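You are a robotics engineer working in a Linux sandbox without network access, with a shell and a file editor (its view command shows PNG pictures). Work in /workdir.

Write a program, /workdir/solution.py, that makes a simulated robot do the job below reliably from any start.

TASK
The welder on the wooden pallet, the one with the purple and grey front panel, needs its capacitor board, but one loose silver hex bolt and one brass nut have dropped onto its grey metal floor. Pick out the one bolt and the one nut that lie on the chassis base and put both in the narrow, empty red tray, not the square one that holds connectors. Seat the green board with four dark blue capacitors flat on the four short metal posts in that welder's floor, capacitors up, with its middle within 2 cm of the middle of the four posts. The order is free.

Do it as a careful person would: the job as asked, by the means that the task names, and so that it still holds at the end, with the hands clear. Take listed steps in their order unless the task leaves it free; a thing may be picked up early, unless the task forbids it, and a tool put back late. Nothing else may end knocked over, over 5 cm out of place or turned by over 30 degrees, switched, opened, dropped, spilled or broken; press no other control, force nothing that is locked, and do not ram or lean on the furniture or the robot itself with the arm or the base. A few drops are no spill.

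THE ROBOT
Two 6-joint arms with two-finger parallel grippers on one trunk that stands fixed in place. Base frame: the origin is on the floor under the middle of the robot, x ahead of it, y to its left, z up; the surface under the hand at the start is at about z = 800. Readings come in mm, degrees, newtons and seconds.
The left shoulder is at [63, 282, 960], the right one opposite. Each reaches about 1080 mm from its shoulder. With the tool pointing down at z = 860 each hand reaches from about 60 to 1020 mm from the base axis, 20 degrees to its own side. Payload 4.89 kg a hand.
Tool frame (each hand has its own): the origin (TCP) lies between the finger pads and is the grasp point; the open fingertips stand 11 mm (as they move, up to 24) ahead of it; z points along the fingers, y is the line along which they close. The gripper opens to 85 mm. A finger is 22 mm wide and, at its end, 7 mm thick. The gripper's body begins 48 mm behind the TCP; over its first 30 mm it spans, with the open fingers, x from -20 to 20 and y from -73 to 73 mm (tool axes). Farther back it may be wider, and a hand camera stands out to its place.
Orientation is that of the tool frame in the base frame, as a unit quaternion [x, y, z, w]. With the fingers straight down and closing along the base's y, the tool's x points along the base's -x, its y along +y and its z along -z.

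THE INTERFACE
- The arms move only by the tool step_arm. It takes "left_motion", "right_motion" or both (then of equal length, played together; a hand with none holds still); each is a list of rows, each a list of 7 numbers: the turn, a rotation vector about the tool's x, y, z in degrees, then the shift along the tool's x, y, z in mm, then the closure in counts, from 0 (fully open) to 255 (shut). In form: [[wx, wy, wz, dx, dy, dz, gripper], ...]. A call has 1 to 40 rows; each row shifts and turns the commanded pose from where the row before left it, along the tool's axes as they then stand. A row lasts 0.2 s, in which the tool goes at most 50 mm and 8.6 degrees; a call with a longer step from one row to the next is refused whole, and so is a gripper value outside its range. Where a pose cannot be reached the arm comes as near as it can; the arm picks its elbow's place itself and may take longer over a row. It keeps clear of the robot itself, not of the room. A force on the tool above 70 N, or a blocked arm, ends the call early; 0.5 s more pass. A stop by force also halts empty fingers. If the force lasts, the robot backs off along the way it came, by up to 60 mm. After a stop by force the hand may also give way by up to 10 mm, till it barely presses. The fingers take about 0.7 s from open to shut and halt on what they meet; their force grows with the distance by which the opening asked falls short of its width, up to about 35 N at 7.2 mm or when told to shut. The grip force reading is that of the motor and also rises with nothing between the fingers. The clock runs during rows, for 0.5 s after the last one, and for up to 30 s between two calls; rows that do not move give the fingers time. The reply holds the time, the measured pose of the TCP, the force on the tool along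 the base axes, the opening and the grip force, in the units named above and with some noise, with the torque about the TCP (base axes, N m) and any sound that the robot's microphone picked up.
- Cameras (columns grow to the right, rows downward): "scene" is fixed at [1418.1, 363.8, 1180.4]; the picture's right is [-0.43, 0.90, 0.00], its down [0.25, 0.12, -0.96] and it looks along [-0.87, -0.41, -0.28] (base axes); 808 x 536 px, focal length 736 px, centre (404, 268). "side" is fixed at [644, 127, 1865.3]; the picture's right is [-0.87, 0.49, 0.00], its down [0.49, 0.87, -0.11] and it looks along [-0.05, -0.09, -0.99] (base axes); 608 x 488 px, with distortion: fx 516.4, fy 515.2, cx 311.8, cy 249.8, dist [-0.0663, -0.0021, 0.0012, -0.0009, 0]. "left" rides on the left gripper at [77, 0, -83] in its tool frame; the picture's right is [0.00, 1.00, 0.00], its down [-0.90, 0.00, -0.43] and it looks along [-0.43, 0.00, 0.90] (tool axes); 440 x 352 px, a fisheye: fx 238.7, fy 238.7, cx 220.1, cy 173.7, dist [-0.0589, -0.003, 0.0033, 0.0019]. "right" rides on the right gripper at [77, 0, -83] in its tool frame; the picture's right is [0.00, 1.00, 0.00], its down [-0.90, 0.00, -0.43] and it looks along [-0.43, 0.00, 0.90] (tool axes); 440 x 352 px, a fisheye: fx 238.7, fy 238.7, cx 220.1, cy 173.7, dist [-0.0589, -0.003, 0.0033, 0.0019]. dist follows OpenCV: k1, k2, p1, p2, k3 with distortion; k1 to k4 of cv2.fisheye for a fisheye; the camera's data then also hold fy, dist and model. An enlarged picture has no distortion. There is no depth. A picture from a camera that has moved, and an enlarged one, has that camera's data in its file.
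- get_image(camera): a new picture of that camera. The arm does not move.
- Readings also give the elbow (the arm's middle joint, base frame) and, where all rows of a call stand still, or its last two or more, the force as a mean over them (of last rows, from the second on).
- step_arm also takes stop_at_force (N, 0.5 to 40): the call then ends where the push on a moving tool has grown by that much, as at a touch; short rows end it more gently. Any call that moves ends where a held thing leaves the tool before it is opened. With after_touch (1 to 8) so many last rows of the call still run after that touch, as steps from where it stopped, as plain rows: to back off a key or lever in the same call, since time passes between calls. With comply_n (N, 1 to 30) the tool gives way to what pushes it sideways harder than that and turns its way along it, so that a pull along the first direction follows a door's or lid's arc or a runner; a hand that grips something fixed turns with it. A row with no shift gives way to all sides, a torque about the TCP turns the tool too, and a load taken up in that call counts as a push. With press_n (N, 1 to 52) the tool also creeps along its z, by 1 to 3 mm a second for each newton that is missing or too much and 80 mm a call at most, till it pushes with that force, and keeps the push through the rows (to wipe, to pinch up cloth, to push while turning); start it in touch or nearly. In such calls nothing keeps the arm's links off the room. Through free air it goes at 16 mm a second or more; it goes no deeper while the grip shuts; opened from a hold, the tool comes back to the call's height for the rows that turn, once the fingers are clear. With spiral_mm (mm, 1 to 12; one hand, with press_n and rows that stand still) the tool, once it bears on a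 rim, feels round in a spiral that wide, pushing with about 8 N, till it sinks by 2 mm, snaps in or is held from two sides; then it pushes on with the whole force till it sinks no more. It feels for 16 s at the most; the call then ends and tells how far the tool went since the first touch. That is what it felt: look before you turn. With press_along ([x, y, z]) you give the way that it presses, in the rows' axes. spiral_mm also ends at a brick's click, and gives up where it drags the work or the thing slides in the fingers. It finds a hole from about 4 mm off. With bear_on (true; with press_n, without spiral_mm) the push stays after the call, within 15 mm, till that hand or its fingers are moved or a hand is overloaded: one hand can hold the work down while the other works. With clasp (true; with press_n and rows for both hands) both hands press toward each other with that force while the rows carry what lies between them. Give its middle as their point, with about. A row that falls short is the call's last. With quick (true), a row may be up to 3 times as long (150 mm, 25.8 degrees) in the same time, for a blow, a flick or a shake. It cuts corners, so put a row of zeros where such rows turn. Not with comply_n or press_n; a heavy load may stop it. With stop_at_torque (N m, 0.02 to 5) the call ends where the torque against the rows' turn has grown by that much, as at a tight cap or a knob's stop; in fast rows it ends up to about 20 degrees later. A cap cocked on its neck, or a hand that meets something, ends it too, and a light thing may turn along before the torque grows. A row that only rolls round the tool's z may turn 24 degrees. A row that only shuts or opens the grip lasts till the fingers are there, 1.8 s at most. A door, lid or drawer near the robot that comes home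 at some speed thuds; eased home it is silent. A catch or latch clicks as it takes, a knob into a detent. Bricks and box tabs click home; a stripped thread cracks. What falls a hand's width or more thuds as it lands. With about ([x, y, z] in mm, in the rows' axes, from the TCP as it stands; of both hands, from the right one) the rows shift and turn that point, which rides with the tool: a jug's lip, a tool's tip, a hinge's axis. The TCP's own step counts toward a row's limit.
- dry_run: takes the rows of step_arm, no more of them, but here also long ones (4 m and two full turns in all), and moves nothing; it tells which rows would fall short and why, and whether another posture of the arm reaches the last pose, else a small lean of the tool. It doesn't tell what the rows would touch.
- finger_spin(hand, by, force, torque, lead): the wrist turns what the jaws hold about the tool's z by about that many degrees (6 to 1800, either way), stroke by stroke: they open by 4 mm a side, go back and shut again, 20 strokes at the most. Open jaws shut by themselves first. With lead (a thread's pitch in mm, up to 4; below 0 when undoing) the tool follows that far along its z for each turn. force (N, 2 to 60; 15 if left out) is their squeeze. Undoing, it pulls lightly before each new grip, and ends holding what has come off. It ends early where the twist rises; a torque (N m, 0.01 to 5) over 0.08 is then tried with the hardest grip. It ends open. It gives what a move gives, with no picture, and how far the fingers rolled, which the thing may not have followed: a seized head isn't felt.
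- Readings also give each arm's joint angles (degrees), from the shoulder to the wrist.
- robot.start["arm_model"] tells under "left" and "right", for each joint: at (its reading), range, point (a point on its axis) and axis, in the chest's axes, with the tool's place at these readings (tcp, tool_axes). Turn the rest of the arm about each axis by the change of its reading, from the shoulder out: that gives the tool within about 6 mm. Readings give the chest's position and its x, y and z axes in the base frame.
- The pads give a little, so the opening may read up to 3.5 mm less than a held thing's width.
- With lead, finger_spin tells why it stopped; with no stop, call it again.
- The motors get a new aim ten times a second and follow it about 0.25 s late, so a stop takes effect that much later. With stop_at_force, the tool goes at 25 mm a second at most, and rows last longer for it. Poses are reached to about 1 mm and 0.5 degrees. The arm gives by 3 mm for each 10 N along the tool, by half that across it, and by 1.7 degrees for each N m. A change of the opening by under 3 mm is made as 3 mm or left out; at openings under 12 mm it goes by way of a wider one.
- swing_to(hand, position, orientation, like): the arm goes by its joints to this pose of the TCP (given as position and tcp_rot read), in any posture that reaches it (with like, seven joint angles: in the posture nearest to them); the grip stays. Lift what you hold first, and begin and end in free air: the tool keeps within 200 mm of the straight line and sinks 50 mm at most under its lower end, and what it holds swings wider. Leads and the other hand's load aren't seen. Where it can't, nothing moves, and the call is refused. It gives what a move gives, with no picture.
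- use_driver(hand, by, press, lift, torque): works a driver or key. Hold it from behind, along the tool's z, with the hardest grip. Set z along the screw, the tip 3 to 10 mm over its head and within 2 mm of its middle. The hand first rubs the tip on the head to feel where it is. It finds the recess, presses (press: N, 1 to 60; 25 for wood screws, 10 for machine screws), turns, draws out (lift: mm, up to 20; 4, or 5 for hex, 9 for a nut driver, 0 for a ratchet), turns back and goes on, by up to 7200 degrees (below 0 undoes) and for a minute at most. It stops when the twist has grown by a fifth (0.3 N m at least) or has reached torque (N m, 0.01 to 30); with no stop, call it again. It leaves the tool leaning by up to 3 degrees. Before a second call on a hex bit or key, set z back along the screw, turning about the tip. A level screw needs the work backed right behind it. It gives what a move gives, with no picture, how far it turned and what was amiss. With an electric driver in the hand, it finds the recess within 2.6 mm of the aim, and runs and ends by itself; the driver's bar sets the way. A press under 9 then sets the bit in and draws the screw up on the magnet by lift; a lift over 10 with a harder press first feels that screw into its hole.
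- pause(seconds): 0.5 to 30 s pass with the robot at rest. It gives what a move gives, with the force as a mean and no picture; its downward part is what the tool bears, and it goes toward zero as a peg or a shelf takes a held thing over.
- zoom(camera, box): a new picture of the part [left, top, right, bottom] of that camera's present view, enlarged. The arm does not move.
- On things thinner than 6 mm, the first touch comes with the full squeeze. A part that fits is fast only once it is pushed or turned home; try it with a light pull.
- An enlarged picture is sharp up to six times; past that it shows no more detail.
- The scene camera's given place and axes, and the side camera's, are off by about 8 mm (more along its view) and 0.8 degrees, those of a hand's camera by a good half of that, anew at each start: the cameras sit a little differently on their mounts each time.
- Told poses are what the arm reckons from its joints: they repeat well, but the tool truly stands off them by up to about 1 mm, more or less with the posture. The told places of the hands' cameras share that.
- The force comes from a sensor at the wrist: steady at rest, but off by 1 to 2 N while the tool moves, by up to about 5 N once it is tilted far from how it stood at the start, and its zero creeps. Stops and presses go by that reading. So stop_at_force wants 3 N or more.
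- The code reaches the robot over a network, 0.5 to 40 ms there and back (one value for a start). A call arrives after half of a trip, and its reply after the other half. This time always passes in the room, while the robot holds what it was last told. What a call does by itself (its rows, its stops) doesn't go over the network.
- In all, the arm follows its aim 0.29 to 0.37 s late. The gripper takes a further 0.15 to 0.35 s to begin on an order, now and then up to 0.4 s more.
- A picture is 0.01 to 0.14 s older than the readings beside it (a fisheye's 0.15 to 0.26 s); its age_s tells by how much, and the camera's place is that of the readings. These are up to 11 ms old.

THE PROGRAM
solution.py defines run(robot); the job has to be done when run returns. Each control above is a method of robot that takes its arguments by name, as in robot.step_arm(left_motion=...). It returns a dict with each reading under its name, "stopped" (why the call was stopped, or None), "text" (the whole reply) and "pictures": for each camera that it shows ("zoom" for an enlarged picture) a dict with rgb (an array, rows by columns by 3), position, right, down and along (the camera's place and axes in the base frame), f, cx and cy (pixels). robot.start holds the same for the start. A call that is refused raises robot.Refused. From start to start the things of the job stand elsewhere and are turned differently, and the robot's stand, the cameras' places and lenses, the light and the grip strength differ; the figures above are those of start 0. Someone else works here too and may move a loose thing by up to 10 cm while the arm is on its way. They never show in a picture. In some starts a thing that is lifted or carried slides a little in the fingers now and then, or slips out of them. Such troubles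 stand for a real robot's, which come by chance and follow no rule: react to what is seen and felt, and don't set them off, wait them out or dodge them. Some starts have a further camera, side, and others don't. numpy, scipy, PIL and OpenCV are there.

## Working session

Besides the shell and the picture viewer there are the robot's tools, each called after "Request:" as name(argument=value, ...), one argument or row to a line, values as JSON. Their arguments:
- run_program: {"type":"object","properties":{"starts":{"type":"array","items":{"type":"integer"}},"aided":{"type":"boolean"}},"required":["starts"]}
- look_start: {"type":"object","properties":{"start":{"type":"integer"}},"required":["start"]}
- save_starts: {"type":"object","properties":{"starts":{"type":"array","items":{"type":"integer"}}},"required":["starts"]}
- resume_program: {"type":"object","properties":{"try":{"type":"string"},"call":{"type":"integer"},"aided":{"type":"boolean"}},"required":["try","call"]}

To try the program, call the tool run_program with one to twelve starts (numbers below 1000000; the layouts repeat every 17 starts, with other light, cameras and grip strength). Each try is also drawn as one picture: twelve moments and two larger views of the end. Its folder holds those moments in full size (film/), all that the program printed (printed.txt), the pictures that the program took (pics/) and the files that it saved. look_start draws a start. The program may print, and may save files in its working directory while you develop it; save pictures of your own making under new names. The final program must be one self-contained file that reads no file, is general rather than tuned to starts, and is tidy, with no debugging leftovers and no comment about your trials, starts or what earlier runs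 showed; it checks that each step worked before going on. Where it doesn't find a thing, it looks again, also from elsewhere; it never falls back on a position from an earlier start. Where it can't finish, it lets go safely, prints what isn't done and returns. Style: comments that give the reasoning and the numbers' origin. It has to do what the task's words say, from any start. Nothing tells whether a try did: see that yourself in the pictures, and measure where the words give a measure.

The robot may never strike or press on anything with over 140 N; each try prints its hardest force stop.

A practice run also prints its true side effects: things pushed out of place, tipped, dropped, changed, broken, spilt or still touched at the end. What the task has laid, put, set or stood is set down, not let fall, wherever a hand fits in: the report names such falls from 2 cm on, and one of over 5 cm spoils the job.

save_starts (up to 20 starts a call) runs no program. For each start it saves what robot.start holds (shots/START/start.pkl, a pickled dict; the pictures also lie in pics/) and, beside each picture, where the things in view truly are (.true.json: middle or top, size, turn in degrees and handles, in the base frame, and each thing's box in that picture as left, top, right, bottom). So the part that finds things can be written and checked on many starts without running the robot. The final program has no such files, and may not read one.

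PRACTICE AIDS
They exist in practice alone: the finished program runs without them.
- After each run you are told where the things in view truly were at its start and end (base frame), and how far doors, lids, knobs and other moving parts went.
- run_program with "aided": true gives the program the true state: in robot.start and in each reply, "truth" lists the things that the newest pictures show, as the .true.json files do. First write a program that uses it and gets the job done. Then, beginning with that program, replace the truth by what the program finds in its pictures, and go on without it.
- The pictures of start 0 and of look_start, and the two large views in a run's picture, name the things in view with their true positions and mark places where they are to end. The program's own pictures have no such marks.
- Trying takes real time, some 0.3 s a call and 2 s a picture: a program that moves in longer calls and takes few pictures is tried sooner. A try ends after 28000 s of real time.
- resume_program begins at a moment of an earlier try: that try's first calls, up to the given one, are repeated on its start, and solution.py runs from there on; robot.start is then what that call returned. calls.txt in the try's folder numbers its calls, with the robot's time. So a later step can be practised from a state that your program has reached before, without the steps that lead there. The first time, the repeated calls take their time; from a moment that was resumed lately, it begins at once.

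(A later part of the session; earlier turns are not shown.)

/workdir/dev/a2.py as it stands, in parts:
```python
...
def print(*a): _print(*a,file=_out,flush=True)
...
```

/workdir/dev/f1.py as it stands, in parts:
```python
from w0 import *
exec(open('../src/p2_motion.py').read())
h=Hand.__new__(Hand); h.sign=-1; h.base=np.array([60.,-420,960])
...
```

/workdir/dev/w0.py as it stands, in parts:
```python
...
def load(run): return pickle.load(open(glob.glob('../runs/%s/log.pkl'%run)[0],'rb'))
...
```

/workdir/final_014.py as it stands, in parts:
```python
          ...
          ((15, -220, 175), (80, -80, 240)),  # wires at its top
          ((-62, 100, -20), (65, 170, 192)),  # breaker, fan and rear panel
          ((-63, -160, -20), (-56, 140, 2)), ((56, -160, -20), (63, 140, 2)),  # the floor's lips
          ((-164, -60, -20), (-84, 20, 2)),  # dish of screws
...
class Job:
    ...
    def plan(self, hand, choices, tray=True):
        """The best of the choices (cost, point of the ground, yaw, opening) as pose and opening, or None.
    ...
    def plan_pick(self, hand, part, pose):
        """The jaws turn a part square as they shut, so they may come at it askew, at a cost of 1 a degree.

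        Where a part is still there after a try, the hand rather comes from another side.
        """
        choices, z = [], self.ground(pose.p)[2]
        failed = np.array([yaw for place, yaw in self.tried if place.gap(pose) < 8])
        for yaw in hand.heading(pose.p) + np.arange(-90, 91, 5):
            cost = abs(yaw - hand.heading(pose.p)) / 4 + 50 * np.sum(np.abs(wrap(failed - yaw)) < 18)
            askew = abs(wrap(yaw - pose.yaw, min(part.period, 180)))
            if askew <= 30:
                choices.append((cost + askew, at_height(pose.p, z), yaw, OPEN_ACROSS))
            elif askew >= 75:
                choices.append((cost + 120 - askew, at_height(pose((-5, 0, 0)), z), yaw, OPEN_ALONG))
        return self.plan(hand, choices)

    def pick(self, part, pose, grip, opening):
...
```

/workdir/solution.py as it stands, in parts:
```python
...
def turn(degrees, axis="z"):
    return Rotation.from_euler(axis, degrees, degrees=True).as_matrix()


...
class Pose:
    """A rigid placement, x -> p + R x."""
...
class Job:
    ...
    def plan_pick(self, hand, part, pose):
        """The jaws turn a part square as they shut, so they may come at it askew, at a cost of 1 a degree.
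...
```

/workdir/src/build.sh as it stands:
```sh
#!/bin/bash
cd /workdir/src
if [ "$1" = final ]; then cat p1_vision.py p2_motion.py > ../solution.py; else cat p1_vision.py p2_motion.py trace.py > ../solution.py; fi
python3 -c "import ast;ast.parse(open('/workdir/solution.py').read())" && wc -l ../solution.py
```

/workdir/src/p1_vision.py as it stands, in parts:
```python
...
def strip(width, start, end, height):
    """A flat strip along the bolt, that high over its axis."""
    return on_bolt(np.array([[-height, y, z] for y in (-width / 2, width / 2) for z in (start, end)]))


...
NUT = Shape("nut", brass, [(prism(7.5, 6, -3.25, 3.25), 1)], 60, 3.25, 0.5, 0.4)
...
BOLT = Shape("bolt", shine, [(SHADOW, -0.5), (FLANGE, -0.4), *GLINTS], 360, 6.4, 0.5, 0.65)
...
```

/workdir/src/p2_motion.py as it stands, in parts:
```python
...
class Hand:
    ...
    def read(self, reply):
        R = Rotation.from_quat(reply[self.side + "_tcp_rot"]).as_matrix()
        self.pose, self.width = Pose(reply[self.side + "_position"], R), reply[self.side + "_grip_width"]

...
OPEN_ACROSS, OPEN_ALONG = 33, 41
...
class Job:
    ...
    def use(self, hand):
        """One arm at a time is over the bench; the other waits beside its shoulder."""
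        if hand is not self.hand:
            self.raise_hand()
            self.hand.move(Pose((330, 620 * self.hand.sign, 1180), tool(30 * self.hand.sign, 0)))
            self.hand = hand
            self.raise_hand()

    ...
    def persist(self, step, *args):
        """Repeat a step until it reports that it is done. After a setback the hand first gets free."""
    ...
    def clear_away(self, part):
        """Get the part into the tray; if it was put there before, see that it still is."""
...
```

```bash
cd /workdir && python3 - <<'EOF'
import pickle,re,numpy as np
from PIL import Image, ImageDraw
L=pickle.load(open('runs/015_start3408/log.pkl','rb'))
T=open('runs/015_start3408/trace.txt').read().split('\n')
i0=[i for i,l in enumerate(T) if '> pick' in l][0]
i1=[i for i,l in enumerate(T) if '> let_go' in l][0]
for l in T[i0:i1]:
    if 'step' in l or 'look' in l: print(l[:130].strip())
ids=[i for i,e in enumerate(L) if 60<e['t']<76][:8]
W=Image.new('RGB',(1280,640))
for k,i in enumerate(ids):
    im=Image.fromarray(np.asarray(L[i]['pic']['rgb']).astype('uint8')).resize((320,320)); ImageDraw.Draw(im).text((4,4),L[i]['tag']); W.paste(im,(320*(k%4),320*(k//4)))
    tr=L[i]['truth']; tr=tr.get('things',tr) if isinstance(tr,dict) else tr
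    print(i,[(t['centre'],t['tilt']) for t in tr or [] if t['name']=='brass nut'])
W.save('/tmp/m.png')
EOF
```

```text
46.3    step r 7  P([ 943.7 -202.2  924.8] y1.8 t170.0) tipz 912.0 w 85.0 F [0.4, -0.2, 0.1]
47.9    step r 1  P([ 943.7 -202.2  924.9] y1.8 t170.0) tipz 899.9 w 33.1 F [0.7, -0.4, -0.4]
49.5    step r 5  P([ 949.5 -201.5  884.3] y1.8 t170.0) tipz 859.3 w 33.1 F [0.5, -0.2, 0.0]
49.5    look 11
51.0    step r 4  P([ 956.9 -202.8  850.3] y1.3 t170.0) tipz 825.3 w 33.1 F [0.5, -0.4, 0.1]
51.0    look 12
52.4    step r 3  P([ 959.2 -201.6  849. ] y1.8 t170.0) tipz 824.0 w 33.1 F [0.2, -0.3, 0.1]
55.7    step r 14 {'stop_at_force': 4} P([ 959.1 -201.5  834.9] y1.8 t170.0) tipz 809.9 w 33.1 F [0.6, -0.1, 0.7] stopped in row
57.9    step r 3  P([ 959.1 -201.5  835.9] y1.8 t170.0) tipz 810.9 w 33.1 F [0.4, -0.4, -0.2]
59.1    step r 1  P([ 959.2 -201.4  836.1] y1.8 t170.0) tipz 810.1 w 13.3 F [0.6, 0.0, 0.0]
60.7    step r 5  P([ 959.3 -201.6  867.7] y1.8 t170.0) tipz 841.7 w 13.3 F [0.6, -0.2, -0.1]
60.7    look 13
63.3    step r 10  P([ 888.6 -126.1  868.6] y3.7 t169.9) tipz 842.6 w 12.9 F [0.7, -0.2, -0.3]
63.3    look 14
66.0    step r 10  P([ 746.  -136.2  868.3] y3.7 t169.9) tipz 842.3 w 12.9 F [0.8, 0.1, -0.2]
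66.0    look 15
68.6    step r 10  P([674.4   3.5 868.7] y19.2 t170.0) tipz 842.7 w 12.9 F [0.5, -0.4, 0.1]
68.6    look 16
71.2    step r 10  P([602.9 142.7 869. ] y34.5 t169.8) tipz 842.9 w 12.9 F [0.6, -0.7, -0.1]
71.2    look 17
73.6    step r 9  P([540.7 265.  869.1] y47.8 t169.8) tipz 843.0 w 12.9 F [0.6, 0.0, -0.5]
73.6    look 18
73.6    look 19
13 [([955.0, -202.0, 845.0], 1)]
14 [([885.0, -126.0, 844.0], 1)]
15 [([742.0, -136.0, 844.0], 1)]
16 [([670.0, 2.0, 844.0], 1)]
17 [([599.0, 141.0, 844.0], 1)]
18 [([538.0, 262.0, 844.0], 1)]
19 [([538.0, 262.0, 844.0], 1)]
```

View /tmp/m.png

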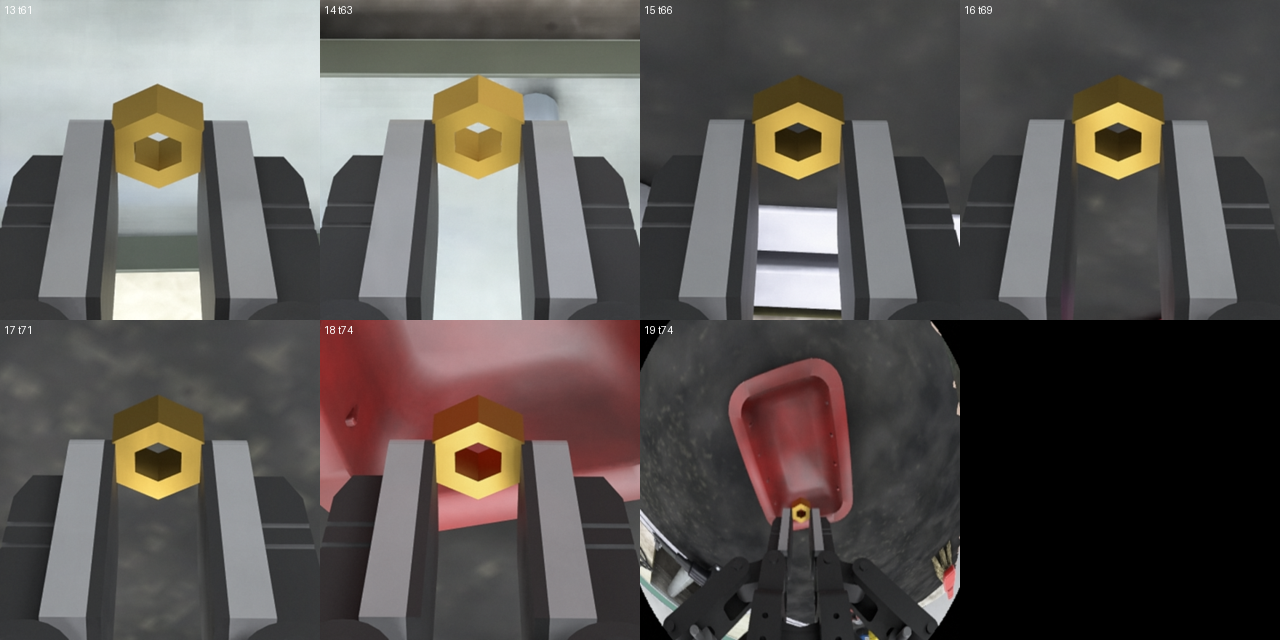

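```bash
cd /workdir && cp final_014.py solution.py && mkdir -p /tmp/t && cat > /tmp/t/plan.py <<'EOF'
import sys,pickle,importlib.util,numpy as np,time
spec=importlib.util.spec_from_file_location('s',sys.argv[1]); S=importlib.util.module_from_spec(spec); spec.loader.exec_module(S)
class R: start=pickle.load(open('/workdir/shots/8/start.pkl','rb'))
J=S.Job(R); rng=np.random.default_rng(1)
J.board=S.Pose((500,-50,800)); J.tray=S.Pose((550,280,822))
out=[];t=time.time()
for k in range(int(sys.argv[2])):
    J.welder=S.Pose((rng.choice([861,911,961]),rng.choice([-66,-116,-166]),820),S.turn(4))
    part=S.BOLT if k%3 else S.NUT
    while True:
        loc=np.array([rng.uniform(-49,25),rng.uniform(-50,80),-10+part.height]); yaw=rng.uniform(0,360)
        P=S.Pose(loc,S.turn(yaw))
        pts=[(P((0,0,0)),6.6)]+([(P((-7,0,0)),3),(P((-14,0,0)),3)] if part is S.BOLT else [])
        if all(np.linalg.norm((S.POSTS-p)[:,:2],axis=1).min()>4.5+r and p[0]>-56+r for p,r in pts): break
    pose=J.welder*P
    pl=J.plan_pick(J.right,part,pose)
    out.append((part.name,loc[0],loc[1],yaw,pl is not None,J.welder.p[0]))
for n in ('nut','bolt'):
    o=[x for x in out if x[0]==n]; print(n,len(o),'no plan',sum(not x[4] for x in o))
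    print([tuple(int(v) for v in (x[1],x[2],x[3],x[5])) for x in o if not x[4]][:24])
print(time.time()-t)
EOF
timeout 500 python3 /tmp/t/plan.py final_014.py 450
```

```text
nut 150 no plan 7
[(-37, 76, 185, 961), (-39, 75, 248, 861), (21, 75, 232, 961), (18, 76, 256, 911), (23, 67, 191, 911), (16, 71, 55, 961), (12, 74, 144, 861)]
bolt 300 no plan 29
[(-43, 75, 194, 961), (-42, 75, 271, 961), (-6, 75, 164, 911), (-38, 77, 0, 961), (24, 44, 312, 961), (-8, 70, 0, 911), (22, 79, 15, 961), (20, 67, 257, 911), (12, 66, 97, 911), (18, 62, 331, 861), (-17, 65, 300, 911), (0, 72, 289, 911), (17, 67, 8, 961), (22, 54, 166, 961), (-46, -32, 290, 961), (-15, 78, 214, 861), (24, 65, 359, 961), (-13, 69, 91, 911), (15, 75, 195, 861), (12, 73, 296, 861), (9, 74, 333, 961), (-4, 79, 231, 911), (21, 66, 160, 961), (-37, 67, 333, 961)]
25.671996116638184
```

```bash
cd /workdir && python3 - <<'EOF'
import json,glob,numpy as np
seen={}
for f in sorted(glob.glob('shots/*/pics/*.true.json')):
    d=json.load(open(f))['things']
    s=[t for t in d if 'standoffs' in t['name']]
    if not s: continue
    c=np.array(s[0]['top']); a=np.radians(4); R=np.array([[np.cos(a),-np.sin(a),0],[np.sin(a),np.cos(a),0],[0,0,1]])
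    for t in d:
        p=np.array(t.get('centre',t.get('top')),float); l=(p-c)@R
        if abs(l[0])<110 and 40<l[1]<260 and t['name'] not in seen:
            seen[t['name']]=1; print(t['name'],l.round(),t.get('size'),t.get('yaw'),t.get('foot_top_z'))
EOF
python3 - <<'EOF'
from PIL import Image
a=Image.open('/workdir/runs/014_start3408/film/08_135s.png'); print(a.size)
w,h=a.size
a=a.crop((int(.45*w),int(.35*h),int(.9*w),h)).resize((720,700),Image.LANCZOS)
b=Image.open('/workdir/runs/014_start3408/pics/020_zoom.png').convert('RGB').resize((560,560))
W=Image.new('RGB',(1280,700)); W.paste(a,(0,0)); W.paste(b,(720,0)); W.save('/tmp/m.png')
EOF
```

```text
fan rotor [  4. 138. 103.] None None None
sleeved lead [-104.  143.   -6.] None None None
breaker toggle [  5. 163.  18.] None None None
(640, 400)
```

View /tmp/m.png

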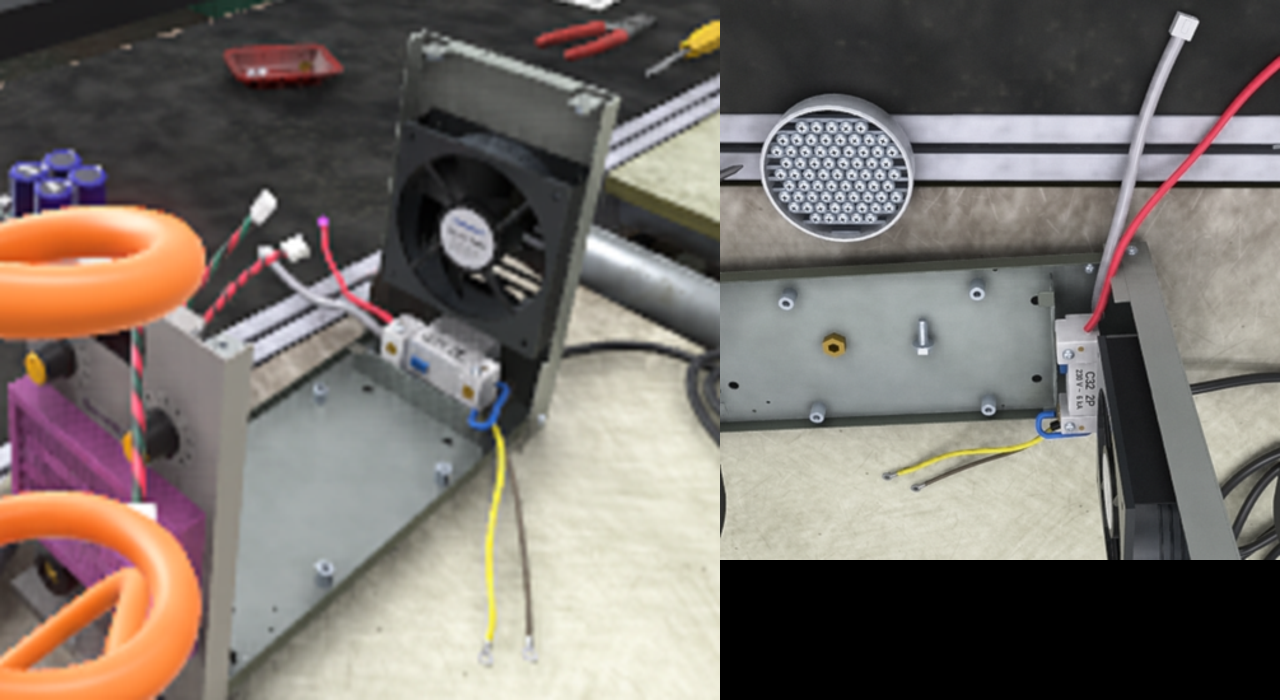

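```bash
cd /workdir && python3 - <<'EOF'
s=open('final_014.py').read()
a='''          ((-62, 100, -20), (65, 170, 192)),  # breaker, fan and rear panel
'''
b='''          ((-62, 100, -20), (65, 170, 50)),  # breaker
          ((-62, 120, -20), (65, 170, 192)),  # fan and rear panel
'''
assert a in s
s=s.replace(a,b); open('/tmp/t/a.py','w').write(s)
a='''        return self.plan(hand, choices)
'''
b='''        # Close by a post or a lip, the jaws open by 10 less and may stand off the part's middle.
        tight = [(cost + abs(side), point + turn(yaw) @ (0, side, 0), yaw, opening - 10)
                 for cost, point, yaw, opening in choices for side in (-3, 0, 3)]
        return self.plan(hand, choices) or self.plan(hand, tight)
'''
assert s.count(a)==1
open('/tmp/t/b.py','w').write(s.replace(a,b))
EOF
(timeout 500 python3 /tmp/t/plan.py /tmp/t/a.py 900 > /tmp/t/a.txt &  timeout 500 python3 /tmp/t/plan.py /tmp/t/b.py 900 > /tmp/t/b.txt; wait); cat /tmp/t/a.txt /tmp/t/b.txt
```

```text
nut 300 no plan 18
[(-37, 76, 185, 961), (-39, 75, 248, 861), (21, 75, 232, 961), (18, 76, 256, 911), (23, 67, 191, 911), (16, 71, 55, 961), (12, 74, 144, 861), (7, 74, 86, 861), (-46, 76, 10, 961), (0, 78, 125, 911), (24, 78, 53, 861), (-2, 73, 343, 861), (19, 69, 346, 961), (-41, 78, 213, 861), (24, 73, 65, 911), (-4, 79, 54, 911), (20, 60, 145, 961), (-45, 78, 253, 961)]
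bolt 600 no plan 48
[(-43, 75, 194, 961), (-42, 75, 271, 961), (-6, 75, 164, 911), (-38, 77, 0, 961), (24, 44, 312, 961), (-8, 70, 0, 911), (22, 79, 15, 961), (20, 67, 257, 911), (12, 66, 97, 911), (18, 62, 331, 861), (-17, 65, 300, 911), (0, 72, 289, 911), (17, 67, 8, 961), (22, 54, 166, 961), (-46, -32, 290, 961), (-15, 78, 214, 861), (24, 65, 359, 961), (-13, 69, 91, 911), (15, 75, 195, 861), (12, 73, 296, 861), (9, 74, 333, 961), (-4, 79, 231, 911), (21, 66, 160, 961), (-37, 67, 333, 961)]
53.95712995529175
nut 300 no plan 8
[(21, 75, 232, 961), (18, 76, 256, 911), (23, 67, 191, 911), (16, 71, 55, 961), (-46, 76, 10, 961), (24, 78, 53, 861), (19, 69, 346, 961), (20, 60, 145, 961)]
bolt 600 no plan 16
[(-38, 77, 0, 961), (24, 44, 312, 961), (22, 79, 15, 961), (0, 72, 289, 911), (17, 67, 8, 961), (22, 54, 166, 961), (15, 75, 195, 861), (12, 73, 296, 861), (21, 66, 160, 961), (15, 77, 221, 861), (18, 78, 270, 961), (12, 72, 84, 861), (-8, 79, 333, 911), (20, 78, 137, 961), (2, 66, 275, 861), (19, 77, 335, 861)]
63.08511996269226
```

```bash
cd /workdir/src && python3 - <<'EOF'
s=open('p2_motion.py').read()
a='''        return self.plan(hand, choices)
'''
b='''        # Where there is no room for that, the jaws leave 5 on each side, and up to 3 of it may go to the other side.
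        tight = [(cost + abs(side), point + turn(yaw) @ (0, side, 0), yaw, opening - 10)
                 for cost, point, yaw, opening in choices for side in (-3, 0, 3)]
        return self.plan(hand, choices) or self.plan(hand, tight)
'''
assert s.count(a)==1
open('p2_motion.py','w').write(s.replace(a,b))
EOF
cat > exp6.py <<'EOF'

# ---- experiment: only the tight, off-centre grips are allowed; the board is left out
_plan0 = Job.plan
_side = np.random.default_rng().choice([0, 2])
def _plan(self, hand, choices, tray=True):
    if choices and choices[0][3] in (OPEN_ACROSS, OPEN_ALONG): return None
    if choices and choices[0][3] != 25: choices = choices[_side::3]
    return _plan0(self, hand, choices, tray)
Job.plan = _plan
def _work(self):
    self.use(self.right); self.persist(self.calibrate); self.persist(self.locate_welder)
    self.clear_away(NUT); self.clear_away(BOLT)
Job.work = _work
EOF
cat p1_vision.py p2_motion.py trace.py exp6.py > ../solution.py
```

```text
(no output)
```

Request:
run_program(
  starts=[4,10],
  aided=true,
)

```text
start 4: the program ran to its end; ended at 176 s after 86 calls; force stops 0; side effects: none; picture: runs/016_start4/film.png
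truly, at the start (base frame, mm): hex bolt middle [947.0, -97.0, 814.0], turned -90.0 degrees; red bolt tray middle [553.0, 348.0, 811.0], turned 24.0 degrees; brass nut middle [956.0, -152.0, 813.0], turned -90.0 degrees; capacitor board middle [606.0, -84.0, 825.0], turned -90.0 degrees; welder chassis board standoffs top [961.0, -116.0, 820.0], turned -86.0 degrees; current knob middle [937.0, -296.0, 960.0], turned to 0.0 degrees (shut -135.0, open 135.0); driver bit middle [844.0, -214.0, 818.0], slid to 0.0 (shut 0.0, open 3.0); current twisted wires middle [970.0, -278.0, 1015.0]; connector housing middle [728.0, -436.0, 808.0], turned -56.0 degrees; current wire connector middle [969.0, -314.0, 1022.0], turned -105.0 degrees; connector housing middle [762.0, -436.0, 808.0], turned 44.0 degrees; screw dish middle [837.0, -136.0, 810.0], turned -90.0 degrees; red connector tray middle [745.0, -452.0, 811.0], turned -88.0 degrees; connector housing middle [728.0, -470.0, 808.0], turned -25.0 degrees; lamp twisted wires middle [993.0, -232.0, 1002.0]; lamp wire connector middle [994.0, -198.0, 1009.0], turned -113.0 degrees
truly, at the end (base frame, mm): hex bolt middle [538.0, 356.0, 808.0], turned -35.0 degrees; red bolt tray middle [553.0, 348.0, 811.0], turned 24.0 degrees; brass nut middle [557.0, 328.0, 807.0], turned -41.0 degrees; capacitor board middle [617.0, -10.0, 825.0], turned -90.0 degrees; welder chassis board standoffs top [961.0, -116.0, 820.0], turned -86.0 degrees; hand brush middle [410.0, 770.0, 839.0], turned -86.0 degrees
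truly, parts that move: current knob turns from -135 (shut) to 135 (open) degrees: 0 at the start, 0 to 0 on the way, 0 at the end; driver bit slides from 0 (shut) to 3 (open) mm: 0 at the start, 0 to 0 on the way, 0 at the end; breaker toggle turns from -25 (shut) to 25 (open) degrees: -25 at the start, -25 to -25 on the way, -25 at the end; left pallet stop turns from 0 (shut) to 175 (open) degrees: -0 at the start, -0 to -0 on the way, -0 at the end
setback: the board isn't where it was
not done, or not seen in its place: board

start 10: the program ran to its end; ended at 147 s after 75 calls; force stops 0; side effects: none; picture: runs/016_start10/film.png
truly, at the start (base frame, mm): hex bolt middle [847.0, -97.0, 814.0], turned -90.0 degrees; red bolt tray middle [517.0, 200.0, 811.0], turned 131.0 degrees; brass nut middle [856.0, -152.0, 813.0], turned -90.0 degrees; capacitor board middle [439.0, 55.0, 825.0], turned -90.0 degrees; welder chassis board standoffs top [861.0, -116.0, 820.0], turned -86.0 degrees; spare black air screwdriver middle [684.0, 326.0, 821.0], turned 0.0 degrees; left pallet stop middle [759.0, 217.0, 800.0], turned to -0.0 degrees (shut 0.0, open 175.0); current knob middle [837.0, -296.0, 960.0], turned to 0.0 degrees (shut -135.0, open 135.0); current twisted wires middle [870.0, -278.0, 1015.0]; driver bit middle [744.0, -214.0, 818.0], slid to 0.0 (shut 0.0, open 3.0); current wire connector middle [869.0, -314.0, 1022.0], turned -105.0 degrees; spade terminal middle [658.0, 112.0, 803.0], turned 134.0 degrees; lamp wire connector middle [894.0, -198.0, 1009.0], turned -113.0 degrees; screw dish middle [737.0, -136.0, 810.0], turned -90.0 degrees; lamp twisted wires middle [893.0, -232.0, 1002.0]; arc force twisted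 wires middle [903.0, -259.0, 1018.0]
truly, at the end (base frame, mm): hex bolt middle [499.0, 186.0, 808.0], turned -42.0 degrees; red bolt tray middle [517.0, 200.0, 811.0], turned 131.0 degrees; brass nut middle [530.0, 211.0, 807.0], turned -44.0 degrees; capacitor board middle [439.0, 55.0, 825.0], turned -90.0 degrees; welder chassis board standoffs top [861.0, -116.0, 820.0], turned -86.0 degrees; current knob middle [837.0, -296.0, 960.0], turned to 0.0 degrees (shut -135.0, open 135.0); current twisted wires middle [870.0, -278.0, 1015.0]; current wire connector middle [869.0, -314.0, 1022.0], turned -105.0 degrees; driver bit middle [744.0, -214.0, 818.0], slid to -0.0 (shut 0.0, open 3.0); connector housing middle [628.0, -436.0, 808.0], turned -56.0 degrees; screw dish middle [737.0, -136.0, 810.0], turned -90.0 degrees; lamp wire connector middle [894.0, -198.0, 1009.0], turned -113.0 degrees; lamp twisted wires middle [893.0, -232.0, 1002.0]; connector housing middle [662.0, -436.0, 808.0], turned 44.0 degrees; arc force twisted wires middle [903.0, -259.0, 1018.0]; red connector tray middle [645.0, -452.0, 811.0], turned -88.0 degrees
truly, parts that move: left pallet stop turns from 0 (shut) to 175 (open) degrees: -0 at the start, -0 to -0 on the way, -0 at the end; current knob turns from -135 (shut) to 135 (open) degrees: 0 at the start, 0 to 0 on the way, 0 at the end; driver bit slides from 0 (shut) to 3 (open) mm: 0 at the start, 0 to 0 on the way, -0 at the end; fan rotor turns from 0 (shut) to 360 (open) degrees: -0 at the start, -0 to -0 on the way, -0 at the end; breaker toggle turns from -25 (shut) to 25 (open) degrees: -25 at the start, -25 to -25 on the way, -25 at the end
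not done, or not seen in its place: board
```

```bash
cd /workdir && python3 - <<'EOF'
import pickle,glob,os
for f in sorted(glob.glob('runs/*/log.pkl')):
    try: L=pickle.load(open(f,'rb'))
    except Exception as e: print(f,'unreadable'); continue
    seq=[]
    for e in L:
        tr=e.get('truth') if isinstance(e,dict) else None
        tr=tr.get('things',tr) if isinstance(tr,dict) else tr
        for t in tr or []:
            if t['name']=='driver bit': seq.append((round(e['t']),tuple(int(v) for v in t['centre'])))
    if seq:
        ch=[seq[0]]
        for p,s in zip(seq,seq[1:]):
            if s[1]!=p[1]: ch+= [p,s]
        print(os.path.dirname(f), ch, 'last seen', seq[-1][0])
EOF
```

```text
Traceback (most recent call last):
  File "<stdin>", line 10, in <module>
TypeError: string indices must be integers, not 'str'
```

```bash
cd /workdir && python3 - <<'EOF'
import pickle,glob,os
for f in sorted(glob.glob('runs/*/log.pkl')):
    try: L=pickle.load(open(f,'rb'))
    except Exception as e: print(f,'unreadable'); continue
    seq=[]
    for e in L:
        tr=e.get('truth') if isinstance(e,dict) else None
        if isinstance(tr,dict): tr=tr.get('things',[])
        for t in tr or []:
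            if isinstance(t,dict) and t['name']=='driver bit': seq.append((round(e.get('t',0)),tuple(int(v) for v in t['centre'])))
    if seq:
        ch=[seq[0]]
        for p,s in zip(seq,seq[1:]):
            if s[1]!=p[1]: ch+= [p,s]
        print(os.path.dirname(f), ch, 'last seen', seq[-1][0])
EOF
```

```text
runs/009_start13 [(16, (744, -164, 818))] last seen 402
runs/009_start16 [(14, (794, -214, 818)), (52, (794, -214, 818)), (317, (791, -215, 818))] last seen 443
runs/009_start4 [(16, (844, -214, 818)), (297, (844, -214, 818)), (437, (840, -216, 818))] last seen 437
runs/010_start2 [(28, (794, -214, 818))] last seen 278
runs/010_start5 [(16, (844, -214, 818))] last seen 112
runs/010_start9 [(15, (744, -164, 818)), (108, (744, -164, 818)), (161, (741, -166, 818))] last seen 273
runs/011_start2 [(38, (794, -214, 818)), (54, (794, -214, 818)), (92, (791, -216, 818))] last seen 196
runs/011_start5 [(16, (844, -214, 818))] last seen 165
runs/011_start9 [(15, (744, -164, 818)), (143, (744, -164, 818)), (159, (741, -167, 818)), (224, (741, -167, 818)), (244, (741, -166, 818))] last seen 394
runs/013_start16 [(14, (794, -214, 818)), (108, (794, -214, 818)), (147, (791, -216, 818))] last seen 191
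runs/013_start5 [(16, (844, -214, 818)), (54, (844, -214, 818)), (91, (841, -216, 818))] last seen 201
runs/013_start9 [(15, (744, -164, 818))] last seen 110
runs/015_start3408 [(15, (844, -264, 818)), (51, (844, -264, 818)), (61, (841, -266, 818))] last seen 128
runs/016_start10 [(16, (744, -214, 818))] last seen 107
runs/016_start4 [(16, (844, -214, 818))] last seen 134
```

```bash
cd /workdir/src && python3 - <<'EOF'
s=open('p2_motion.py').read()
a="        # Where there is no room for that, the jaws leave 5 on each side, and up to 3 of it may go to the other side.\n"
b="        # Beside a post or the breaker the jaws may have to leave only 5 on each side, and stand 3 off the middle.\n"
assert s.count(a)==1
open('p2_motion.py','w').write(s.replace(a,b))
EOF
./build.sh final && cp ../solution.py ../final_017.py && diff ../final_014.py ../solution.py; grep -c "experiment\|DEV TRACE\|pickle\|open(" ../solution.py; awk 'length > 120' ../solution.py | wc -l; md5sum ../solution.py
```

```text
1071 ../solution.py
838c838,841
<         return self.plan(hand, choices)
---
>         # Beside a post or the breaker the jaws may have to leave only 5 on each side, and stand 3 off the middle.
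>         tight = [(cost + abs(side), point + turn(yaw) @ (0, side, 0), yaw, opening - 10)
>                  for cost, point, yaw, opening in choices for side in (-3, 0, 3)]
>         return self.plan(hand, choices) or self.plan(hand, tight)
0
0
5a606ce1c29b1b1e59c9ff3468c3ba4c  ../solution.py
```

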